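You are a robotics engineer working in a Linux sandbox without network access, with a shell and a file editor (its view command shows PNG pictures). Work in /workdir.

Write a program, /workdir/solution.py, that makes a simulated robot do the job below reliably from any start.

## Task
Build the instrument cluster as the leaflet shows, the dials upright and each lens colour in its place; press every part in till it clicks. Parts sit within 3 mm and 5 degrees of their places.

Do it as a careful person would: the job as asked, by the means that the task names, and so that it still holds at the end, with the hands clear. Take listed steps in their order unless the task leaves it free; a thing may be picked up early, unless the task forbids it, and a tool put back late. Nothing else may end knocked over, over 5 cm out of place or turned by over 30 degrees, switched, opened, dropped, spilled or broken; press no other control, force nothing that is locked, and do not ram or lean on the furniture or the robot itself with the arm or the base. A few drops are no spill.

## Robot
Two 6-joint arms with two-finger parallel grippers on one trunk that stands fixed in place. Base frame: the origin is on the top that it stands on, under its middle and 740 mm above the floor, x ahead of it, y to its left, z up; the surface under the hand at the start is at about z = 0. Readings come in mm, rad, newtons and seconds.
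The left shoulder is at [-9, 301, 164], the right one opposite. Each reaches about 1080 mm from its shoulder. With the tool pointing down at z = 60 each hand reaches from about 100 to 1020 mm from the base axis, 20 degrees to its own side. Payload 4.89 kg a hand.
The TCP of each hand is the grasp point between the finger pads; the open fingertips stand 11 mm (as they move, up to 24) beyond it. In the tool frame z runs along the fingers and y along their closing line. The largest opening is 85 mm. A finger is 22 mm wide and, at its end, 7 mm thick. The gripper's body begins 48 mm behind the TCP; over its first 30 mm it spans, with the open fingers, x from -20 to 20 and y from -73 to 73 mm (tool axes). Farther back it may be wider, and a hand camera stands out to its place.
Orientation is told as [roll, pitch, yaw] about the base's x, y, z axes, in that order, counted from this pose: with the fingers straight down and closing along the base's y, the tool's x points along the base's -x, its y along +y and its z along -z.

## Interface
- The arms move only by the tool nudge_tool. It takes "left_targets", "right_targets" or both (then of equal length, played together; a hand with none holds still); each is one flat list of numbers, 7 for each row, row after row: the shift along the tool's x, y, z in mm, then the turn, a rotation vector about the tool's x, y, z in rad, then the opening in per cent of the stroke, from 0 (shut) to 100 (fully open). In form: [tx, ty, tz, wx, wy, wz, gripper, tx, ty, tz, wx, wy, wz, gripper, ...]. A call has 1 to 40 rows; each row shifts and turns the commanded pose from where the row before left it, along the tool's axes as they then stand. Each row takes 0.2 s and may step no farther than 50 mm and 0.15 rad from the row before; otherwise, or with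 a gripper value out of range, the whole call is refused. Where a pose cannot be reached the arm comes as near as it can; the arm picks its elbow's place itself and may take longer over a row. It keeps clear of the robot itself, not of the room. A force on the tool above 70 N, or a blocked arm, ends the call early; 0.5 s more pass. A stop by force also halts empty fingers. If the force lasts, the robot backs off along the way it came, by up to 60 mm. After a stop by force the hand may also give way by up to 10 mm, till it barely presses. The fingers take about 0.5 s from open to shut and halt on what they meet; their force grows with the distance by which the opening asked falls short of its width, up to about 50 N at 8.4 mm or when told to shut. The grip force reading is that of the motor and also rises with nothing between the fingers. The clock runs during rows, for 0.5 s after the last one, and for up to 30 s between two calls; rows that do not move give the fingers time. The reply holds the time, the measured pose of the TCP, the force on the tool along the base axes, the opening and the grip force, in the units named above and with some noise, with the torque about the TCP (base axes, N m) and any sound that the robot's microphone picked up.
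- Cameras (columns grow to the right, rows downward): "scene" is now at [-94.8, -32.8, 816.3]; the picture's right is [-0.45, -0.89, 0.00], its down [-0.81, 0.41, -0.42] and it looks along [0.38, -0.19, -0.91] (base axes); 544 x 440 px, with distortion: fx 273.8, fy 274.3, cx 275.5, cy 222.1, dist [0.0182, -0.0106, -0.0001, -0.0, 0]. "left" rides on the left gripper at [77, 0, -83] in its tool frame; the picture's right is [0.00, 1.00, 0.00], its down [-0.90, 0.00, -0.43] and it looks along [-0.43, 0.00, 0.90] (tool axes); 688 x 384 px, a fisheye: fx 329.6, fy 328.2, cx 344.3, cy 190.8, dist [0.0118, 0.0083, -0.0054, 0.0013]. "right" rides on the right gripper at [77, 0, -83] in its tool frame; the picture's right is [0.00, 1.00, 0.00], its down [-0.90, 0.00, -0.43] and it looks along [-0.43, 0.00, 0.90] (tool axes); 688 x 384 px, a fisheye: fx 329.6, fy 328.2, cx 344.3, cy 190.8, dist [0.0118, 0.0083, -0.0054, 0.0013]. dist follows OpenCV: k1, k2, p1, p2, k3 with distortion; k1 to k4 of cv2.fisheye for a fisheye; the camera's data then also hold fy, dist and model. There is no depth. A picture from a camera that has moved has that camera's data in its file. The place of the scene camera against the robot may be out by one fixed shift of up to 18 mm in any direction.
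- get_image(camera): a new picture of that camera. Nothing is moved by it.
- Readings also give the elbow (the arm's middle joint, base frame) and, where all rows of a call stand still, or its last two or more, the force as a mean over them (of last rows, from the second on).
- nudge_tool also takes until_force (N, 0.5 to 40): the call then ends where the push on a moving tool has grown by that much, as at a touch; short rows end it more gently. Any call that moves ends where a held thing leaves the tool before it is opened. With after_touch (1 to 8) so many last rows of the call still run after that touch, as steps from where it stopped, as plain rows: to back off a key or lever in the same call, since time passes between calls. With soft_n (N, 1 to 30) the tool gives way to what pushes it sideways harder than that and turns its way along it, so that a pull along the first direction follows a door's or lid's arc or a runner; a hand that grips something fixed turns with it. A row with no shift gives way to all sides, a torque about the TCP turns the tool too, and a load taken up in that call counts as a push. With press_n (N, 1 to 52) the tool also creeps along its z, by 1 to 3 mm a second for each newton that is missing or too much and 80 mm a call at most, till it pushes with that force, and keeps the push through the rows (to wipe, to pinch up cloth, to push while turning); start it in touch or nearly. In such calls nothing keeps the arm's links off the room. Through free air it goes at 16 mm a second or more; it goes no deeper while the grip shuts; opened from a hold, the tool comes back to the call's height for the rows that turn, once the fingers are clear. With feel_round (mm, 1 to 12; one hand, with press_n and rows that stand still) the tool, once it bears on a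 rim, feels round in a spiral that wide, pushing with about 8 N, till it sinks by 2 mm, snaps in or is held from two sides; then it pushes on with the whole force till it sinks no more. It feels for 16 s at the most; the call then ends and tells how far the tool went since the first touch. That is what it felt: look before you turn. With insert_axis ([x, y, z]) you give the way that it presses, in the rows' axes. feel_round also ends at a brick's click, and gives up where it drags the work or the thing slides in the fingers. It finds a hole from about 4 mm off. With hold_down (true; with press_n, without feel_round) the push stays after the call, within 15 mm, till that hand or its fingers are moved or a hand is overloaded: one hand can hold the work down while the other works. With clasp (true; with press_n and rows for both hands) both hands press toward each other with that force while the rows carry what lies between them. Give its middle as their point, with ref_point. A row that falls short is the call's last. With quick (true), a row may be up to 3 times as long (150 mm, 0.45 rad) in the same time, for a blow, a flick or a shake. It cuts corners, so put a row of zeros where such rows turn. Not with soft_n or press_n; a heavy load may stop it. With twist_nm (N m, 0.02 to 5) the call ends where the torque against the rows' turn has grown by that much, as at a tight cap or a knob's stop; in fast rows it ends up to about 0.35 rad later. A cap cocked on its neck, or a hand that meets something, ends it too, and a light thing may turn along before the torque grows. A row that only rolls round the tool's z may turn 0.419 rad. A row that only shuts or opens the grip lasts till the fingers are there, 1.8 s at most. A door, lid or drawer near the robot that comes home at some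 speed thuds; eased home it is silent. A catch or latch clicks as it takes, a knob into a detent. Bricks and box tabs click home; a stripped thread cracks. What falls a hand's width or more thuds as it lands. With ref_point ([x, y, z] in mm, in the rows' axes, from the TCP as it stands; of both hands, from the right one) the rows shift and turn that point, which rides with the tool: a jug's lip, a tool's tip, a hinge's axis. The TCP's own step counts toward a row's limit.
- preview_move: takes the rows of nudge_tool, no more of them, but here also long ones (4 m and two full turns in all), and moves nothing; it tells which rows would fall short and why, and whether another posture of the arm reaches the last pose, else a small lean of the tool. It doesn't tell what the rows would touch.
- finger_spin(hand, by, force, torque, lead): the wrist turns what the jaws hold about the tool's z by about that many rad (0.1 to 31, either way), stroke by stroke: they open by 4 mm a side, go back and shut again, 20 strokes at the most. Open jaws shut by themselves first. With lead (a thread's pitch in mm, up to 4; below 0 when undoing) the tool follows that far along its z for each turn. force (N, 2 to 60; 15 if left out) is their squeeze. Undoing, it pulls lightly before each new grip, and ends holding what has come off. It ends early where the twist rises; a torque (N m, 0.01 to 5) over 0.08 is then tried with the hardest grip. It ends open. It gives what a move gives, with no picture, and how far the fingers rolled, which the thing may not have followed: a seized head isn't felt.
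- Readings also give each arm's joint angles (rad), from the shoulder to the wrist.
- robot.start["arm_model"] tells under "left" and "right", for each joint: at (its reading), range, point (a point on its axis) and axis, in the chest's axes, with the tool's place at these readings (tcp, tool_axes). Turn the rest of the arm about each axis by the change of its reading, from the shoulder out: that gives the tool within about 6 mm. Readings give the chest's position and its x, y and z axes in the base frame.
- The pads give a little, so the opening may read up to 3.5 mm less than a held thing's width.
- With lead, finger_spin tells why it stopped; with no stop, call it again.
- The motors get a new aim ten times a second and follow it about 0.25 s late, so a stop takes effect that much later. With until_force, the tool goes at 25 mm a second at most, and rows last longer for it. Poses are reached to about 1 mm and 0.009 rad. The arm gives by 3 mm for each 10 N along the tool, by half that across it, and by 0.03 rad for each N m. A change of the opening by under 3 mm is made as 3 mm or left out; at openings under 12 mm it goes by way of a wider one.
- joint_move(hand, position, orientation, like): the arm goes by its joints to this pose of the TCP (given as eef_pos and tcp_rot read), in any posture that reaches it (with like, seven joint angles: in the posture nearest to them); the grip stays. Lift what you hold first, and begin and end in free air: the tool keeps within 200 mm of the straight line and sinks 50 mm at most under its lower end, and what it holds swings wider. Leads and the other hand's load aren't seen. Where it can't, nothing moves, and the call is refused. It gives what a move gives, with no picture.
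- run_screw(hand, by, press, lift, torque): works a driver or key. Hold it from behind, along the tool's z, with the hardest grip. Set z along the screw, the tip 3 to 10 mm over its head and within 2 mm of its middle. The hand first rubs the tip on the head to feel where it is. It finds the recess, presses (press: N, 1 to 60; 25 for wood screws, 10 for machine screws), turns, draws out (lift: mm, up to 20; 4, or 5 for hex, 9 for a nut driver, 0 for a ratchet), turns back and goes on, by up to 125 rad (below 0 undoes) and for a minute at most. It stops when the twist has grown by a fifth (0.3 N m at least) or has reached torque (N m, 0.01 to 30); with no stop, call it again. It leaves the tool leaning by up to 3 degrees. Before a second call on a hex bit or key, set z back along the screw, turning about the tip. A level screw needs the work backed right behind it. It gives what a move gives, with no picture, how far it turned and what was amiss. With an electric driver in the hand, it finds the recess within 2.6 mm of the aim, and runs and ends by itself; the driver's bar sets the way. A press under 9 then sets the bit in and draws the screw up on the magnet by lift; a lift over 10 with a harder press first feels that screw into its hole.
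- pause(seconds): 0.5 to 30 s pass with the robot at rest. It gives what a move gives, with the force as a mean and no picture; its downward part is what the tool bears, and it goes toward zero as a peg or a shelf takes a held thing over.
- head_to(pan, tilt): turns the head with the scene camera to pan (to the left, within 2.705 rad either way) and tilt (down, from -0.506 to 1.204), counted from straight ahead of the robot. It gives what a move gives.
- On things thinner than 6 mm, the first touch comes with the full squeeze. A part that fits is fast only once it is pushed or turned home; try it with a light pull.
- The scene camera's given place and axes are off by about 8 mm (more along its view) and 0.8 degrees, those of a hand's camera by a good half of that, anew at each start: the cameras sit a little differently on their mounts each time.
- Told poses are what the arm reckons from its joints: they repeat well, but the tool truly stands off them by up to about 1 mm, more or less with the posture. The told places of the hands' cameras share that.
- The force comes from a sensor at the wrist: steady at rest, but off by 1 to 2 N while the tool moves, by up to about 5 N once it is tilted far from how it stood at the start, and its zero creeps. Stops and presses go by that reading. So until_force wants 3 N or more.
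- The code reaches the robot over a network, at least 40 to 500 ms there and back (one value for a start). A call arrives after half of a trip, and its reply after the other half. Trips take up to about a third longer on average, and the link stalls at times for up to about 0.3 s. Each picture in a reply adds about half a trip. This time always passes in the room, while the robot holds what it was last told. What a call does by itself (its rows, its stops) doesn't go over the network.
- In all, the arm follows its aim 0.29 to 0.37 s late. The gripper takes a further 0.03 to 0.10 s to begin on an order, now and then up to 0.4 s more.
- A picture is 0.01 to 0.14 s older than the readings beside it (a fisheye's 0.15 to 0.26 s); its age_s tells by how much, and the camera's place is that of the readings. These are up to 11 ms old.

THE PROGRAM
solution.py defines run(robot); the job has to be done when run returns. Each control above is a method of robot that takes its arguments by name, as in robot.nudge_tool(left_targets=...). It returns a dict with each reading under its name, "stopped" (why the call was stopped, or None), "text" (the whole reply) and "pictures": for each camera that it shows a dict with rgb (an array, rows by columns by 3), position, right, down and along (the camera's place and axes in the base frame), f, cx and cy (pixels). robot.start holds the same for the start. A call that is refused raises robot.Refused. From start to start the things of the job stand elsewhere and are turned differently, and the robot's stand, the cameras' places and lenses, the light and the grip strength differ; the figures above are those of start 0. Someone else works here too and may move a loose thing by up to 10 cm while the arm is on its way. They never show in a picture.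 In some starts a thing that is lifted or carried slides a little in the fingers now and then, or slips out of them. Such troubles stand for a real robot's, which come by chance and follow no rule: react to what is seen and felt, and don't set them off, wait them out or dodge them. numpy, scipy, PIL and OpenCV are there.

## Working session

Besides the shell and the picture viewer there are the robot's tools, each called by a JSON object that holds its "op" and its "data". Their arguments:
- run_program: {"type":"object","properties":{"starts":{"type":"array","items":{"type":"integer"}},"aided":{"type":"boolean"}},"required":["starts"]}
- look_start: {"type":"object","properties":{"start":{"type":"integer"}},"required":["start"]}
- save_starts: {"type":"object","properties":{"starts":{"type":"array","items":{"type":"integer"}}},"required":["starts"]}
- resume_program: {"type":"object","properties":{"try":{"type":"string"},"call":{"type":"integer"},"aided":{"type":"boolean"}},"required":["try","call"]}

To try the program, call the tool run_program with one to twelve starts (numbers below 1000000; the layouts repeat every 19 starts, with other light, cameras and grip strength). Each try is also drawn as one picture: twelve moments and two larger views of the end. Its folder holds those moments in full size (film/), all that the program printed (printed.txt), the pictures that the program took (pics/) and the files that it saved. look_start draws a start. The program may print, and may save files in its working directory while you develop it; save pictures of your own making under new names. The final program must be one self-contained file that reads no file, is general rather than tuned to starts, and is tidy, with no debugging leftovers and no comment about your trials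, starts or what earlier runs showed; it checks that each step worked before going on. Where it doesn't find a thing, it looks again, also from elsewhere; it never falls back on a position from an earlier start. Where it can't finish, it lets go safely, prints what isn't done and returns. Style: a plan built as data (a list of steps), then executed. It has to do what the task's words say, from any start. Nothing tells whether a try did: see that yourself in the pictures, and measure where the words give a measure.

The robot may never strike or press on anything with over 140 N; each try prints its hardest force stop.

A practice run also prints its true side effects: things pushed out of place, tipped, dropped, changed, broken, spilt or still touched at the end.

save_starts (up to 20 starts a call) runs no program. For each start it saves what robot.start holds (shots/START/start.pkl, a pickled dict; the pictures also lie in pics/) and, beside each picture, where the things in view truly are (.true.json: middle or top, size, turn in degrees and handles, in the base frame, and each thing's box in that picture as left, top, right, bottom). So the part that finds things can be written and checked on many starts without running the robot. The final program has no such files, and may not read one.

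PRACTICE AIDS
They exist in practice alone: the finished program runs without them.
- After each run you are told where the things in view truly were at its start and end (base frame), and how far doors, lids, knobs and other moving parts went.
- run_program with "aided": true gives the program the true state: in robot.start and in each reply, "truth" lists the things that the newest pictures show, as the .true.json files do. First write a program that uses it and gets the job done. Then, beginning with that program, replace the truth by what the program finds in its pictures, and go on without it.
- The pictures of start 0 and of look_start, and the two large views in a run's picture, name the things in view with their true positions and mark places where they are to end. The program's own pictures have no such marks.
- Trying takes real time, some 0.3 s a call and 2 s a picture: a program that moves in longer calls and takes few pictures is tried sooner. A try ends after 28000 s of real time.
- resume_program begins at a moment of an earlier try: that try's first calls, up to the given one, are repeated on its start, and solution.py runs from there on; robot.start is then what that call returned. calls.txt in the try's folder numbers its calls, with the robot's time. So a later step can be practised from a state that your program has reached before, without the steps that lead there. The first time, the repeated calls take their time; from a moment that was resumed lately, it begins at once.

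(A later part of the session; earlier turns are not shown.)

```bash
cd /workdir && wc -l src/*.py && cat src/e_stray.py
```

```text
    88 src/a_geometry.py
   209 src/b_arm.py
   126 src/c_view.py
   365 src/d_parts.py
   164 src/e_find.py
   250 src/e_stray.py
    98 src/f_bench.py
   225 src/g_plan.py
   510 src/h_work.py
  2035 total
# ---------------------------------------------------------------------------------------------
# Finding a part that has fallen: it may lie anywhere, and any way up
# ---------------------------------------------------------------------------------------------

PAD_SPOTS = [*itertools.product((-5.5, 0, 5.5), (5, 10)), *itertools.product((-8, 0, 8), (1.5, 3))]
STRAY_LEANS = (0, 0.3, -0.3, 0.55, -0.55, 0.8, -0.75, 1.08)
SLANTS, CHANCE = np.arange(8) * np.pi / 8, 0.3


class Sighting:
    """A picture, the known parts that are to be masked out in it, and perhaps an earlier one from the same place."""

    def __init__(self, view, known, before=None):
        self.whole, self.view, self.before = view, view.without(known), before

    def change(self, grid, height, colour):
        """How surely each cell shows something new of this colour, and how well it is seen."""
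        colours, clear = self.view.flatten(grid, height)
        (low, seen), (high, _) = (self.before.altered(channels=spread(self.before.channels, None)).flatten(grid, height)
                                  for spread in (cv2.erode, cv2.dilate))
        change = np.linalg.norm((colours - np.clip(colours, low, high)) * [0.5, 1, 1], axis=-1)
        steepness = unit(self.view.place - grid.points(height))[..., 2]
        return ramp(change, 0.05, 0.15) * shade(colour, colours), clear * seen * ramp(steepness, 0.5, 0.8)

    def edges(self, grid, place, lightness):
        """For each slant and cell: above 0 on a new edge that runs so, below 0 off it, 0 where that cannot be told."""
        def strengths(view):
            colours, clear = view.flatten(grid, place[2])
            pixel = np.linalg.norm(view.place - place) / view.focal[0] / grid.cell
            colours = np.float32(np.tanh(colours * [0.5, 1, 1]) * [2 * lightness, 1, 1] * pixel)
            along_x, along_y = np.gradient(cv2.GaussianBlur(colours, (0, 0), 1.0), axis=(0, 1))
            slopes = np.float32([np.linalg.norm(along_y * np.cos(slant) - along_x * np.sin(slant), axis=-1)
                                 for slant in SLANTS])
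            crest = ndimage.maximum_filter(slopes.max(0), 2 * round(2 * pixel) + 1) + 1e-9
            grain = 0.007 + 0.013 * lightness
            return np.maximum(slopes - 0.5 * np.roll(slopes, 4, 0), 0) ** 2 / crest / (crest + grain), clear

        new, telling = strengths(self.view)
        if self.before:
            old, seen = strengths(self.before)
            telling = telling * seen * ramp(old, 0.5, 0.15)
        return (new - CHANCE) * telling


def new_places(kind, sightings, bench):
    """Where the pictures agree on something new of the kind's size, and how well; clearest first."""
    grid, strengths = Grid((-60, -820), (620, 240), 3.0), []
    heights = bench.floor + kind.height / 2 + np.arange(0, 50, 12)
    for height in heights:
        changes, weights = np.reshape([sighting.change(grid, height, kind.colour) for sighting in sightings],
                                      (-1, 2, *grid.points().shape[:2])).swapaxes(0, 1)
        agreement = (changes * weights).sum(0) / (weights.sum(0) + 0.5)
        strengths.append(ndimage.gaussian_filter(agreement ** 2, 0.6 * kind.radius / grid.cell))
    strength, level = np.max(strengths, 0), np.argmax(strengths, 0)
    peaks = np.argwhere((strength > 0.03) & (strength == ndimage.maximum_filter(strength, 11)))
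    found = [(np.r_[grid.place(peak), heights[level[peak]]], strength[peak]) for peak in map(tuple, peaks)]
    return sorted((pair for pair in found if bench.heights[tuple(MAP.index(pair[0]))] < 65), key=lambda pair: -pair[1])


@functools.lru_cache(None)
def round_contours(kind, slope):
    """Points, tangents and weights of the edges that an upright round part shows to an eye that leans toward x."""
    edges, (across, aside, toward) = [], about_y(slope).T
    for (radius, low, weight), (next_radius, high, _) in zip(kind.profile, kind.profile[1:] + kind.profile[:1]):
        edges += [(x * radius, y * radius, low, -y, x, 0, weight) for x, y in circle(24) if radius]
        if radius == next_radius > 0 and high > low:
            heights = np.linspace(low, high, int(6 * (high - low) / radius) + 3)[1:-1]
            edges += [(0, side * radius, height, 0, 0, 1, weight) for side in (-1, 1) for height in heights]
    points, tangents, weights = np.split(np.array(edges), [3, 6], 1)
    picture, section = np.column_stack([across, aside]), np.float32(kind.profile)[:, :2].copy()
    outline = cv2.convexHull(np.float32(points @ picture))
    outer = [cv2.pointPolygonTest(outline, tuple(point), True) < 0.6 for point in points @ picture]
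    seen = [all(cv2.pointPolygonTest(section, (np.hypot(x, y), z), True) < 0.3 for x, y, z in ray)
            for ray in points[:, None] + np.arange(1.0, 2 * kind.radius, 1.5)[:, None] * toward]
    weights = np.where(outer, 1, weights[:, 0]) * np.linalg.norm(tangents @ picture, axis=1)
    return points[seen], tangents[seen], weights[seen]


def turned_over(kind, tilt):
    """The part's frame when it is turned about its y, told from the lowest level under its middle."""
    axes = about_y(tilt)
    return pose([-kind.height / 2 * axes[0, 2], 0, -(kind.skin @ axes[2]).min()], axes) if tilt else np.eye(4)


def toppled(kind, tilt):
    """The kind of thing that a part is while it lies tilted."""
    if not tilt:
        return kind
    own = turned_over(kind, tilt)
    skin, half = carry(own, kind.skin), kind.height / 2

    def solid(u, v, w):
        u, v, w = carry(inverse(own), np.column_stack([u, v, w])).T
        return kind.solid(u, v, half + np.abs(w - half))

    holds = []
    for (waist, width), yaw, lean, (aside, depth) in itertools.product(kind.waists, ENDWISE, STRAY_LEANS, PAD_SPOTS):
        axes, tip = attitude(yaw, lean), fingertip(width)
        tool = pose(carry(own, waist) - axes @ [aside, 0, tip - depth], axes)
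        lacking = 1.5 - carry(tool, [[side * PAD_WIDTH / 2, 0, tip] for side in (-1, 1)])[:, 2].min()
        if lacking < 4.5:
            holds.append(Grip(shifted(tool, max(lacking, 0) * UP), width, lean, fits=lean > 0.7, edge=depth < 5))
    outline = cv2.convexHull(np.float32(skin[:, :2]))[:, 0]
    return Kind(kind.name, skin[:, 2].max(), outline, solid, patches=[], rims=[], level=0, grips=holds)


@dataclass
class Stray:
    """A part's middle and axes, and how well the pictures bear that out."""
    kind: Kind
    middle: np.ndarray
    axes: np.ndarray
    score: float = -np.inf
    views: list = None

    @property
    def frame(self):
        return pose(self.middle - self.kind.height / 2 * self.axes[:, 2], self.axes)

    @property
    def axis(self):
        """Of a round part, toward the end that belongs on top; of the cover, its x."""
        return self.axes @ self.kind.upright[2, :3] if self.kind.profile else self.axes[:, 0]

    @property
    def lowest(self):
        return carry(self.frame, self.kind.skin if self.kind.profile else self.kind.shape[:, :3])[:, 2].min()

    @property
    def tilt(self):
        """Its turn about its y from how it should lie; a little counts as none."""
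        tilt = np.arccos(np.clip(self.axis[2], -1, 1)) - np.arccos(self.kind.upright[2, 2])
        return tilt if self.kind.profile and abs(tilt) > 0.25 else 0.0

    def contours(self, eye):
        """Points, tangents and weights of the edges that it shows to an eye."""
        frame = self.frame @ inverse(self.kind.upright)
        eye = carry(inverse(frame), eye)
        if self.kind.profile:
            frame = frame @ pose(0, about_z(np.arctan2(eye[1], eye[0])))
            points, tangents, weights = round_contours(self.kind, round(np.arccos(unit(eye)[2]), 1))
        else:
            points = np.vstack([rim.outline(eye) for rim in self.kind.rims])
            tangents, weights = np.vstack([rim.tangents for rim in self.kind.rims]), np.ones(len(points))
        return carry(frame, points), tangents @ frame[:3, :3].T, weights

    def telltale(self, views):
        """Above 0 if a dial's needle or a lens's dark mouth shows at the end where it should, below 0 if not."""
        def lightness(view, radius):
            channels, _ = view.sample(view.project(carry(self.frame, radius * circle(36) @ np.eye(2, 3)))[None])
            return channels[0, :, 0]

        def mouth(view):
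            return np.median(lightness(view, self.kind.mouth + 0.8) - lightness(view, self.kind.mouth - 1.6))

        facing = [(view, unit(view.place - self.middle) @ self.axis) for view in views]
        signs = ([needle(view, self)[1] / 0.04 for view, cosine in facing if cosine > 0.5] if self.kind.needle else
                 [mouth(view) / 0.08 for view, cosine in facing if cosine < -0.5])
        return np.median(signs) - 1 if signs else 0.0

    def sits_in(self, seat, keyed):
        """Whether it stands in its seat, so that only the push is missing."""
        offset = self.middle - carry(seat.frame, self.kind.height / 2 * UP)
        straight = np.linalg.norm(turn_between(seat.frame, self.frame)) < 0.13 if keyed else self.axis[2] > 0.97
        return straight and np.hypot(*offset[:2]) < 3 and offset[2] < 8

    def parts(self):
        """The stray as a part to be gripped; as several, if it stands on its head and so has no heading."""
        if not self.kind.profile:
            return [Part(self.kind, self.frame, 1.0)]
        pointer = self.axes[:, 0] if self.kind.needle and not self.tilt else self.axis
        turns = ANY_YAW[ANY_YAW >= 0] if self.tilt and abs(self.axis[2]) > 0.97 else np.zeros(1)
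        place = self.middle - carry(turned_over(self.kind, self.tilt), self.kind.height / 2 * UP)[2] * UP
        kind = toppled(self.kind, self.tilt)
        return [Part(kind, pose(place, about_z(yaw)), 1.0) for yaw in np.arctan2(pointer[1], pointer[0]) + turns]


class EdgeFit:
    """The new edges that pictures show round a place, flattened at its height, to rate a stray's pose against."""

    def __init__(self, kind, place, sightings, floor):
        self.place, self.floor, self.eyes = place, floor, [sighting.view.place for sighting in sightings]
        self.grid = Grid.around(place, 2 * kind.radius + 35, max(0.5, kind.radius / 70))
        self.edges = np.array([sighting.edges(self.grid, place, kind.lightness) for sighting in sightings], np.float32)

    def flat(self, eye, points):
        return eye[:2] + (points - eye)[..., :2] * (self.place[2] - eye[2]) / (points - eye)[..., 2:]

    def best_shifted(self, stray, shifts, edges):
        """The stray, scored, after that one of the shifts which lays its contours best on the edges."""
        totals, count, strides = 0.0, 0.0, [edges.shape[3], 1]
        for eye, seen in zip(self.eyes, edges):
            points, tangents, weights = stray.contours(eye)
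            here = self.flat(eye, points)
            along = self.flat(eye, points + 0.1 * tangents) - here
            slants = np.rint(np.arctan2(along[:, 1], along[:, 0]) / SLANTS[1]).astype(int) % len(SLANTS)
            cells = slants * seen[0].size + self.grid.index(here) @ strides
            moves = self.flat(eye, stray.middle + shifts) - self.flat(eye, stray.middle)
            moved = cells[:, None] + np.rint(moves / self.grid.cell).astype(int) @ strides
            totals, count = totals + np.float32(weights) @ seen.take(moved, mode="clip"), count + weights.sum()
        sunk = np.maximum(self.floor - 1.5 - stray.lowest - shifts[:, 2], 0)
        scores = totals / np.sqrt(count) - 0.5 * sunk
        return replace(stray, middle=stray.middle + shifts[scores.argmax()], score=scores.max())

    def improved(self, strays, turns, step, reach, keep):
        """The best few that differ from each other, of the strays after each turn and up to reach steps aside."""
        slack = 2 * round(0.6 * step / self.grid.cell - 0.2) + 1
        edges = ndimage.maximum_filter(self.edges, (1, 1, slack, slack))
        shifts = step * np.array(list(itertools.product(range(-reach, reach + 1), repeat=3)))
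        rated = [self.best_shifted(replace(stray, axes=stray.axes @ turn), shifts, edges)
                 for stray in strays for turn in Rotation.from_rotvec(turns).as_matrix()]
        best = []
        for stray in sorted(rated, key=lambda stray: -stray.score):
            if len(best) < keep and all(stray.axis @ other.axis < 0.9 for other in best):
                best.append(stray)
        return best


def fit_stray(kind, place, sightings, floor):
    """Try a part every way up round a place, ever more finely, until its edges lie on new ones in the pictures."""
    sightings = [sighting for sighting in sightings if unit(sighting.view.place - place)[2] > 0.6
                 and sighting.view.flatten(Grid.around(place, kind.radius, 4.0), place[2])[1].mean() > 0.4]
    sightings = sorted(sightings, key=lambda sighting: np.linalg.norm(sighting.view.place - place))[:10]
    if len(sightings) < 2:
        return Stray(kind, place, np.eye(3))
    coarse, upright = min(kind.radius / 8, 4.0), kind.upright[:3, :3]
    if kind.profile:
        attitudes = [about_z(yaw) @ about_y(tilt) @ upright for tilt in np.radians(range(0, 181, 18))
                     for yaw in np.linspace(0, 2 * np.pi, int(1 + 19 * np.sin(tilt)), endpoint=False)]
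        nudges = np.array(list(itertools.product((-1, 0, 1), (-1, 0, 1), (0,)))) @ upright
        passes = [(0.15, coarse / 2, 2, 8), (0.08, 0.7, 2, 4), (0.04, 0.5, 2, 1)]
    else:
        attitudes = [about_z(yaw) for yaw in np.radians(range(0, 360, 5))]
        nudges = np.array(list(itertools.product((-1, 0, 1), (-1, 0, 1), (-0.5, 0, 0.5))))
        passes = [(0.27, coarse, 4, 8), (0.14, coarse, 3, 6), (0.07, 2.5, 2, 4), (0.04, 1.2, 2, 2), (0.02, 0.6, 2, 1)]
    fit = EdgeFit(kind, place, sightings, floor)
    best = fit.improved([Stray(kind, place, axes) for axes in attitudes], np.zeros((1, 3)), coarse, 6, 16)
    for turn, step, reach, keep in passes:
        best = fit.improved(best, turn * nudges, step, reach, keep)
    views = [sighting.whole for sighting in sightings]
    stray = replace(best[0], views=views)
    if kind.needle or kind.mouth:
        flipped = replace(stray, axes=stray.axes @ about_y(np.pi))
        stray = max(stray, flipped, key=lambda either: either.telltale(views))
    if kind.needle:
        angle, _ = max((needle(view, stray) for view in views), key=lambda found: found[1])
        stray.axes = stray.axes @ about_z(angle - kind.needle)
    return stray
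```

```bash
cd /workdir && cat src/h_work.py
```

```text
# ---------------------------------------------------------------------------------------------
# Doing the work
# ---------------------------------------------------------------------------------------------

CAMERA_PLACE, CAMERA_AXIS = np.array([77.0, 0.0, -83.0]), np.array([-0.43, 0.0, 0.903])
# Places of the camera over the bench, and shifts of them all for a second and third look
SURVEY = [(420, -480), (420, -250), (420, -20), (240, 0), (120, -10), (90, -200), (240, -250), (240, -480), (130, -570)]
SURVEY_SHIFTS = [(0, 0), (30, 50), (-20, -40)]
# Sides from which to look at a place: yaw, lean and distance
HOUSING_LOOKS = [(0, 0.1, 230), (0, 0.45, 180), (0.8, 0.6, 210), (1.57, 0, 190), (1.2, 0.3, 200),
                 (0, -0.15, 200), (-0.8, 0.6, 210), (-1.57, 0, 190), (-1.2, 0.3, 200)]
STRAY_LOOKS = [(0, 0.3, 170), (0, -0.3, 170), (1.3, -0.3, 170), (2.5, -0.3, 170), (-1.3, -0.3, 170), (-2.5, -0.3, 170),
               (0, 0.9, 190)]
BEFORE_HOUSING = (-110, 0, 0)
PARKED_REACH, PARKED_HEIGHT = 280, 640
TRIES = 16
PLAIN_FIT = 1.3
HARDEST_PUSH = 52


def aimed(camera_place, axes):
    """The tool's pose, with these axes, that puts the camera at a place."""
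    return pose(camera_place - axes @ CAMERA_PLACE, axes)


def overhead(place):
    """Poses with the camera straight over a place."""
    return [aimed(place + 190 * UP, attitude(yaw, lean)) for lean in (0.25, 0.5) for yaw in (0, 0.8, -0.8, 1.6)]


class Assembler:
    """Carries out the steps of the plan.

    kind, grip and width tell what the hand holds. done maps each finished step to its part. astray maps the
    kind of a part that is not known to lie properly to where it was last, or to None if that is unknown.
    vain lists the places where such a part was gone for since something was last gripped."""

    def __init__(self, robot):
        self.robot, self.hand, self.linkage = robot, Hand(robot, "right"), Linkage(robot.start, "right")
        self.camera, self.bench = Camera(), Bench()
        self.planner = Planner(self.linkage, self.bench)
        self.kind = self.grip = self.width = None
        self.done, self.astray, self.memories, self.surveys_left, self.vain = {}, {}, [], [], []

    # Moving and looking

    def shape(self):
        """Balls that fill the hand and its load."""
        if self.grip:
            return np.vstack([gripper_shape(self.grip.width), load_shape(self.kind, self.grip)])
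        return gripper_shape(self.hand.opening)

    def lost(self):
        """Tell whether the load has left the fingers."""
        return self.grip and self.hand.width < 0.5 * self.width

    def move(self, *goals, **options):
        """Go through the goals on straight ways; being stopped is a trouble."""
        if not self.hand.move(*goals, **options):
            raise Trouble(self.hand.stopped)

    def go(self, goal, then=()):
        """Move to the goal, if there is a way and the poses after it can be reached too."""
        if self.bench.room(self.linkage.links(goal)[1]) < 3:
            return False
        if not self.grip and self.bench.room(placed(goal, self.shape())) < 3:
            return False
        for way in itertools.islice(self.planner.ways(self.hand.aim, goal, self.shape(), bool(self.grip)), 3):
            if self.hand.can_go([*way, *then]):
                self.move(*way, step=20 if self.grip else 45, rest=1)
                return True
        return False

    def go_over(self, stance, goal):
        """Move to the goal over a stance, if the arm can get down into that.

        The robot judges by the fingers as they stand, so where it is tight they first open as they will there."""
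        if stance.freedom < SURE_FREEDOM and abs(self.hand.width - stance.opening) > 4:
            self.move(self.hand.aim, opening=stance.opening, rest=1)
        self.hand.opening = 70.0
        return self.go(goal, then=[stance.above(40), stance.tool])

    def touch(self, by):
        """Move slowly until something resists."""
        self.hand.move(shifted(self.hand.aim, by), step=3, until_force=5)

    def push(self, force, by=0.0, rest=9, **options):
        """Bear straight down with this force, standing still or going along."""
        down = [float(share) for share in -self.hand.aim[2, :3]]
        self.hand.move(shifted(self.hand.aim, by), step=3, rest=rest, press_n=force, insert_axis=down, **options)

    def ease_off(self):
        """Take the push off, so that nothing springs when the fingers open."""
        self.hand.move(self.hand.pose, step=3)

    def rise(self, height):
        """Go up: straight, or aslant where the arm would meet itself. Coming off a thing may stop the first move."""
        outward = unit((self.hand.aim[:3, 3] - self.linkage.shoulder) * [1, 1, 0])
        goals = [shifted(self.hand.aim, height * (UP + slant * outward)) for slant in (0, 0.2, 0.5)]
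        goal = next((goal for goal in goals if self.hand.can_go([goal])), goals[0])
        if not self.hand.move(goal, step=10):
            self.hand.move(goal, step=10)

    def look(self):
        """A picture taken at rest, with the robot itself masked out."""
        self.move(self.hand.aim)
        tool = self.hand.pose
        gripper = placed(tool, gripper_shape(round(self.hand.width)))
        shape = np.vstack([*self.linkage.links(tool), self.linkage.others, gripper])
        return View(self.robot.get_image(camera="right")["pictures"]["right"], tool, self.camera, shape)

    def look_round(self, place, looks):
        """Pictures of a place from those of the sides that can be reached."""
        self.hand.opening = STROKE
        tools = [aimed(place - distance * attitude(yaw, lean) @ CAMERA_AXIS, attitude(yaw, lean))
                 for yaw, lean, distance in looks]
        return [self.look() for tool in tools if self.go(tool)]

    def survey(self, shift):
        """Pictures of the whole bench from above."""
        self.move(shifted(self.hand.aim, max(0, 130 - self.hand.aim[2, 3]) * UP), opening=STROKE)
        views = []
        for place in SURVEY:
            way = self.linkage.swing(self.hand.aim, aimed(np.r_[np.add(place, shift), 330], attitude(0, 0.25)))
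            if self.hand.can_go(way):
                self.move(*way, rest=1)
                views.append(self.look())
        return views

    def park_left_arm(self):
        """Fold the idle arm up out of the way. It does not pan, so that its shoulder sweeps over nothing."""
        hand, linkage = Hand(self.robot, "left"), Linkage(self.robot.start, "left")
        posture = linkage.posture(hand.pose)
        posture[1:3] = PARKED_REACH, PARKED_HEIGHT
        raised = shifted(hand.pose, 100 * UP)
        if not hand.move(raised, *linkage.swing(raised, linkage.tool(posture)), rest=1):
            raise Trouble("the left arm does not get out of the way")
        self.linkage.others = np.vstack([HEAD_POST, linkage.links(hand.pose)[0]])

    def prepare(self):
        """Get to know the workplace; if the pictures do not tell, look again from other places."""
        self.park_left_arm()
        for shift in SURVEY_SHIFTS:
            try:
                self.camera, self.bench.floor = Camera(), 0.0
                return self.map_bench(self.survey(shift))
            except Trouble as trouble:
                print(f"The workplace: {trouble}.")
                self.rise(30)
        raise Trouble("the workplace cannot be made out")

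    def map_bench(self, views):
        """Find the housing, calibrate the camera on it and find what lies round it."""
        housing = find_fixture(HOUSING, views, np.mean(SURVEY, 0), 240, self.bench.floor)
        self.bench.fixed = [housing]
        refine(housing, views, (8, 5))
        self.bench.map_clutter(views)
        close = self.look_round(housing.place + 15 * UP, HOUSING_LOOKS)
        if refine(housing, views + close, (14, 9, 5, 3, 2, 2), calibrate=True) < 0.4:
            raise Trouble("the housing does not look as it should")
        self.bench.floor = housing.place[2]
        rack = find_fixture(RACK, views, carry(housing.frame, BEFORE_HOUSING), 80, self.bench.floor)
        refine(rack, views)
        self.bench.fixed.append(rack)
        self.bench.notice(views)
        self.bench.map_clutter(views + close)
        self.remember(views + close)

    def remember(self, views):
        """Keep pictures to compare later ones with, should a part fall."""
        self.memories += [(view.bared(self.bench.loose), list(self.bench.fixed)) for view in views]

    # Taking a part

    def seek(self, kind):
        """A loose part of this kind; if none is known, survey the bench again from other places."""
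        if not self.bench.best(kind):
            if self.surveys_left:
                self.bench.notice(self.survey(self.surveys_left.pop(0)))
            if all(part.kind is not kind for part in self.bench.loose):
                self.astray[kind] = None
                raise Trouble("it is not to be seen")
        return self.bench.best(kind)

    def sight(self, part):
        """Look for a part where it was: from here, and if that leaves a doubt, from straight above it."""
        def find_again():
            view = self.look()
            seen = [new for new in self.bench.notice([view], part.place, 110) if new.kind is part.kind]
            return next((new for new in seen if new.overlaps(part)), None), is_gone(view, part)

        found, gone = find_again()
        if not found and not gone and any(self.go(tool) for tool in overhead(part.place)):
            found, gone = find_again()
        if not found:
            self.bench.forget(part)
        return found

    def approach(self, step):
        """Come over a part and look at it until the grip chosen still suits what the picture shows."""
        part = None
        for _ in range(5):
            part = part or self.seek(step.kind)
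            stances = itertools.islice(self.planner.takes(step, part), 40)
            stance = next((stance for stance in stances if self.go_over(stance, stance.lookout)), None)
            if not stance:
                self.bench.forget(part)
                raise Trouble("the hand cannot get at it")
            part = self.sight(part)
            now = part and self.planner.stance(part, stance.grip)
            if now and now.room > min(stance.room - 1, 2) and np.linalg.norm(turn_between(now.tool, stance.tool)) < 0.3:
                if apart(self.hand.aim[:3, 3], stance.lookout[:3, 3]) < 3 or self.go(now.lookout):
                    return now
        raise Trouble("it is never where it was seen")

    def come_down(self, stance):
        """Bring the fingers down into a stance, and check that nothing was in their way."""
        above = stance.above(stance.part.kind.height + 8)
        self.planner.tried.append(stance)
        self.move(stance.above(45), opening=stance.opening)
        self.move(above, rest=1)
        self.hand.settle(above, inverse(stance.grip.hold)[:3, 3], np.clip(stance.room / 5, 0.4, 1.0))
        self.touch((stance.tool[2, 3] - self.hand.pose[2, 3]) * stance.way_up)
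        if self.hand.pose[2, 3] > stance.tool[2, 3] + 2.5:
            self.hand.move(stance.above(30), step=10)
            raise Trouble("the fingers came down on something")

    def drag(self, stance):
        """Draw a part along the bench with the fingertips on its top."""
        self.come_down(stance)
        self.push(8, rest=5)
        self.push(8, by=stance.grip.drag, rest=1)
        self.ease_off()
        self.rise(20)
        stance.part.frame = shifted(stance.part.frame, stance.grip.drag)

    def take(self, stance, tolerance=2.5):
        """Grip a part, and check by the fingers' opening that it is held as planned."""
        part, grip = stance.part, stance.grip
        self.come_down(stance)
        shut = self.hand.move(self.hand.aim, opening=0, rest=1)
        width = self.hand.width
        if not shut:
            self.touch(min(stance.tool[2, 3] - self.hand.pose[2, 3], 0) * UP)
        if not shut or abs(width - grip.width) > tolerance:
            if width > 3:
                self.doubt(part)
            self.move(self.hand.aim, opening=stance.opening, rest=1)
            self.move(stance.above(30), step=10)
            raise Trouble(f"the fingers closed to {width:.0f} mm instead of {grip.width:.0f}")
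        inside = inverse(self.hand.pose) @ part.frame
        inside[1, 3] = inverse(grip.hold)[1, 3]
        self.kind, self.grip, self.width = part.kind, Grip(inverse(inside), grip.width, grip.lean, grip.fits), width
        self.bench.forget(part)
        self.planner.tried, self.vain = [], []
        self.draw_clear()

    def draw_clear(self):
        """Bring the load from under the overhang of the arm's base, and the hand to where it can go straight up."""
        outward = (placed(self.hand.aim, self.shape())[:, :3] - self.linkage.shoulder) * [1, 1, 0]
        distances = np.linalg.norm(outward, axis=1)
        lacking = BASE_OVERHANG + 6 - distances.min()
        if lacking > 0:
            raised = shifted(self.hand.aim, 2 * UP)
            self.move(raised, shifted(raised, lacking * unit(outward[distances.argmin()])), step=8)
        if not self.hand.can_go([shifted(self.hand.aim, 45 * UP)]):
            self.rise(30)

    # Putting it down or in

    def lower(self, stances, hover):
        """Go over the first of the stances that can be reached, and down till something touches."""
        for stance in itertools.islice(stances, 12):
            above = shifted(stance.tool, hover * UP)
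            if self.go(above, then=[shifted(stance.tool, -GIVE * UP)]):
                self.hand.settle(above, inverse(stance.grip.hold)[:3, 3])
                self.touch(-(hover + 4) * UP)
                if self.lost():
                    raise Trouble("it slipped out of the fingers")
                return stance
        raise Trouble("the hand cannot get there")

    def release(self, stance):
        """Open the fingers as far as there is room, and lift them away."""
        self.move(self.hand.aim, opening=stance.opening, rest=1)
        self.kind = self.grip = None
        self.rise(25)

    def lay_down(self):
        """Put the held part on a free place of the bench; give it as it lies there."""
        stance = self.lower(self.planner.rests(self.kind, self.grip, self.hand.aim[:3, 3]), 12)
        self.release(stance)
        self.bench.loose.append(stance.part)
        self.planner.rested.append(stance.part.place)
        return stance.part

    def put_in(self, step):
        """Feel the held part into its place and push; give the part as it stands, and whether it clicked."""
        clicks = self.hand.clicks
        stance = self.lower(self.planner.seats(step, self.grip), step.hover)
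        self.push(step.push, feel_round=4)
        wandered = apart(self.hand.pose[:3, 3], stance.tool[:3, 3]) > 6.5
        if self.hand.clicks == clicks and not wandered:
            self.push(HARDEST_PUSH)
        self.ease_off()
        if self.hand.clicks == clicks and (wandered or self.hand.pose[2, 3] > stance.tool[2, 3] + 3):
            raise Trouble("it does not enter")
        self.release(stance)
        return stance.part, self.hand.clicks > clicks

    def press_home(self, part, was_home=False):
        """Push a part that stands in its place with the fingertips; tell whether it is home then.

        Only a click proves that, unless the part has clicked before and still stands as high as it should."""
        clicks = self.hand.clicks
        self.move(self.hand.aim, opening=part.kind.top[2], rest=1)
        stance = self.lower(self.planner.presses(part), 14)
        level = abs(self.hand.pose[2, 3] - stance.tool[2, 3]) < 2.5
        self.push(0.6 * HARDEST_PUSH, rest=5)
        if self.hand.clicks == clicks:
            self.push(HARDEST_PUSH)
        self.ease_off()
        self.rise(25)
        return self.hand.clicks > clicks or was_home and level

    # Getting back a part that fell or did not go in

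    def doubt(self, part):
        """It is no longer known how this part lies."""
        self.bench.forget(part)
        self.astray[KINDS[part.kind.name]] = carry(part.frame, part.kind.height / 2 * UP)

    def inspect(self, kind, place, sightings=()):
        """Look at a place from all sides, and tell how a part of this kind lies there if it does."""
        known = list(self.bench.loose)
        self.bench.loose.append(Part(kind, pose(place)))
        try:
            close = [Sighting(view, known) for view in self.look_round(place, STRAY_LOOKS)]
        finally:
            self.bench.loose = known
        return fit_stray(kind, place, [*sightings, *close], self.bench.floor)

    def search(self, kind):
        """Go over the bench again to see what is new, and inspect what looks most like the part."""
        def promise(stray, newness):
            failures = sum(apart(stray.middle, place) < 20 for place in self.vain)
            return (stray.score + 6 * min(newness, 0.3)) / (1 + failures)

        self.hand.opening = STROKE
        again = [(self.look(), before, fixed) for before, fixed in self.memories if self.go(before.tool)]
        others = [other for other in LOOSE_KINDS if other not in self.astray]
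        self.bench.notice([view for view, _, _ in again[:len(SURVEY)]], kinds=others)
        known = self.bench.fixed + self.bench.loose
        sightings = [Sighting(view, [part for part in known if part not in fixed], before)
                     for view, before, fixed in again]
        leads, strays = new_places(kind, sightings, self.bench)[:6], []
        leads.sort(key=lambda lead: -promise(fit_stray(kind, lead[0], sightings, self.bench.floor), lead[1]))
        for place, newness in leads[:3]:
            stray = self.inspect(kind, place, sightings)
            if stray.score > PLAIN_FIT:
                return stray
            strays.append((promise(stray, newness), stray))
        return max((pair for pair in strays if pair[0] > 0.3), key=lambda pair: pair[0], default=(0, None))[1]

    def locate(self, kind):
        """Find a stray: where it was last, or else anywhere on the bench."""
        if self.astray[kind] is not None:
            stray = self.inspect(kind, self.astray[kind])
            if stray.score > PLAIN_FIT:
                return stray
        stray = self.search(kind)
        if not stray:
            del self.astray[kind]
            raise Trouble("it is not to be found")
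        return stray

    def retrieve(self, step):
        """Push a stray home if it fell into a seat of its kind; else see to it that it lies properly on the bench."""
        kind = step.kind
        stray = self.locate(kind)
        self.astray[kind] = stray.middle
        for other in (other for other in PLAN if other.kind is kind and other not in self.done):
            seat = self.planner.seat(other)
            if stray.sits_in(seat, other.keyed) and self.press_home(seat, was_home=self.sprung() < 0):
                return self.tick_off(other, seat)
        untried = all(apart(stray.middle, place) > 5 for place in self.vain)
        self.vain.append(stray.middle)
        if untried and not stray.tilt and stray.frame[2, 3] < self.bench.floor + 2:
            if any(part.kind is kind for part in self.bench.notice(stray.views[:4], stray.middle, 10)):
                del self.astray[kind]
                return
        self.rescue(step, stray)

    def rescue(self, step, stray):
        """Bring a stray to a free place on the bench and turn it right way up, or as far as one grip allows."""
        parts = stray.parts()
        self.bench.loose.append(parts[0])
        try:
            stances = self.planner.rescues(stray, parts) if stray.tilt else self.planner.takes(step, parts[0])
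            stance = next((stance for stance in itertools.islice(stances, 30)
                           if self.go_over(stance, stance.above(45))), None)
            if not stance:
                raise Trouble("the hand cannot get at it")
            if stance.grip.drag is not None:
                self.drag(stance)
                return self.doubt(stance.part)
            self.take(stance, tolerance=6)
        finally:
            self.bench.forget(parts[0])
        if stray.tilt:
            left, self.grip = righted(stray.kind, stray.tilt, self.grip)
            self.kind = toppled(stray.kind, left)
        self.doubt(self.lay_down())

    # The steps of the plan

    def sprung(self):
        """How many more steps are taken for done than the clicks and pops bear out."""
        return len(self.done) - self.hand.catches

    def tick_off(self, step, part):
        """Note that a step is done; if its part changes the housing's looks, take new pictures to remember."""
        del self.astray[step.kind]
        self.bench.fixed.append(part)
        self.done[step] = part
        self.hand.catches = min(self.hand.catches, len(self.done))
        if step.hides:
            del self.memories[len(SURVEY):]
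            self.remember(self.look_round(self.bench.fixed[0].place + 30 * UP, HOUSING_LOOKS[:4]))

    def fit(self, step):
        """Take a step's part and put it in, or only move it to where that can be done."""
        stance = self.approach(step)
        if stance.grip.drag is not None:
            return self.drag(stance)
        self.take(stance)
        if not self.grip.fits:
            return self.lay_down()
        part, clicked = self.put_in(step)
        self.doubt(part)
        if not clicked and not self.press_home(part):
            raise Trouble("it did not click")
        self.tick_off(step, part)

    def reopen(self, step):
        """Take a step that was done for undone."""
        part = self.done.pop(step)
        self.bench.fixed.remove(part)
        self.doubt(part)

    def press_again(self):
        """Something was heard to pop out: push the parts within reach, newest first, until it has clicked again.

        If none clicks and none is amiss, the newest one is put in anew."""
        clicks, newest_first = self.hand.clicks, list(reversed(self.done))
        for step in newest_first:
            if not self.press_home(self.done[step], was_home=True):
                return self.reopen(step)
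            if self.hand.clicks > clicks:
                return
            if step.hides:
                break
        self.reopen(newest_first[0])

    def carry_out(self, step):
        """Work at a step, clearing up what goes wrong on the way, until its part is home."""
        self.surveys_left, self.planner.rested = list(SURVEY_SHIFTS), []
        for _ in range(TRIES):
            try:
                if self.grip:
                    self.doubt(self.lay_down())
                elif self.sprung() > 0:
                    self.press_again()
                elif step.kind in self.astray:
                    self.retrieve(step)
                elif self.surveys_left or self.bench.best(step.kind):
                    self.fit(step)
            except (Trouble, self.robot.Refused) as trouble:
                print(f"The {step.kind.name} for {step.where}: {trouble}.")
                if self.lost():
                    self.kind = self.grip = None
                    self.astray[step.kind] = None
                self.rise(30)
            if step in self.done and self.sprung() <= 0:
                return
        raise Trouble(f"the {step.kind.name} would not go into {step.where}")

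    def withdraw(self):
        """Let go of what is still held, as low as it will go, and take the hand clear."""
        if self.grip:
            self.touch(-self.hand.aim[2, 3] * UP)
            self.hand.move(self.hand.aim, opening=self.grip.width + 8, rest=1)
        self.rise(max(0, 180 - self.hand.aim[2, 3]))


def run(robot):
    """Do the steps of the plan in their order, and tell which of them are left undone."""
    assembler = Assembler(robot)
    try:
        assembler.prepare()
        while len(assembler.done) < len(PLAN):
            assembler.carry_out(next(step for step in PLAN if step not in assembler.done))
    except (Trouble, robot.Refused) as trouble:
        print(f"Stopped: {trouble}.")
    assembler.withdraw()
    for step in PLAN:
        if step not in assembler.done:
            print(f"Not done: the {step.kind.name} is not in {step.where}.")
    if assembler.sprung() > 0:
        print("Not done: a part that popped out is not home again.")
```

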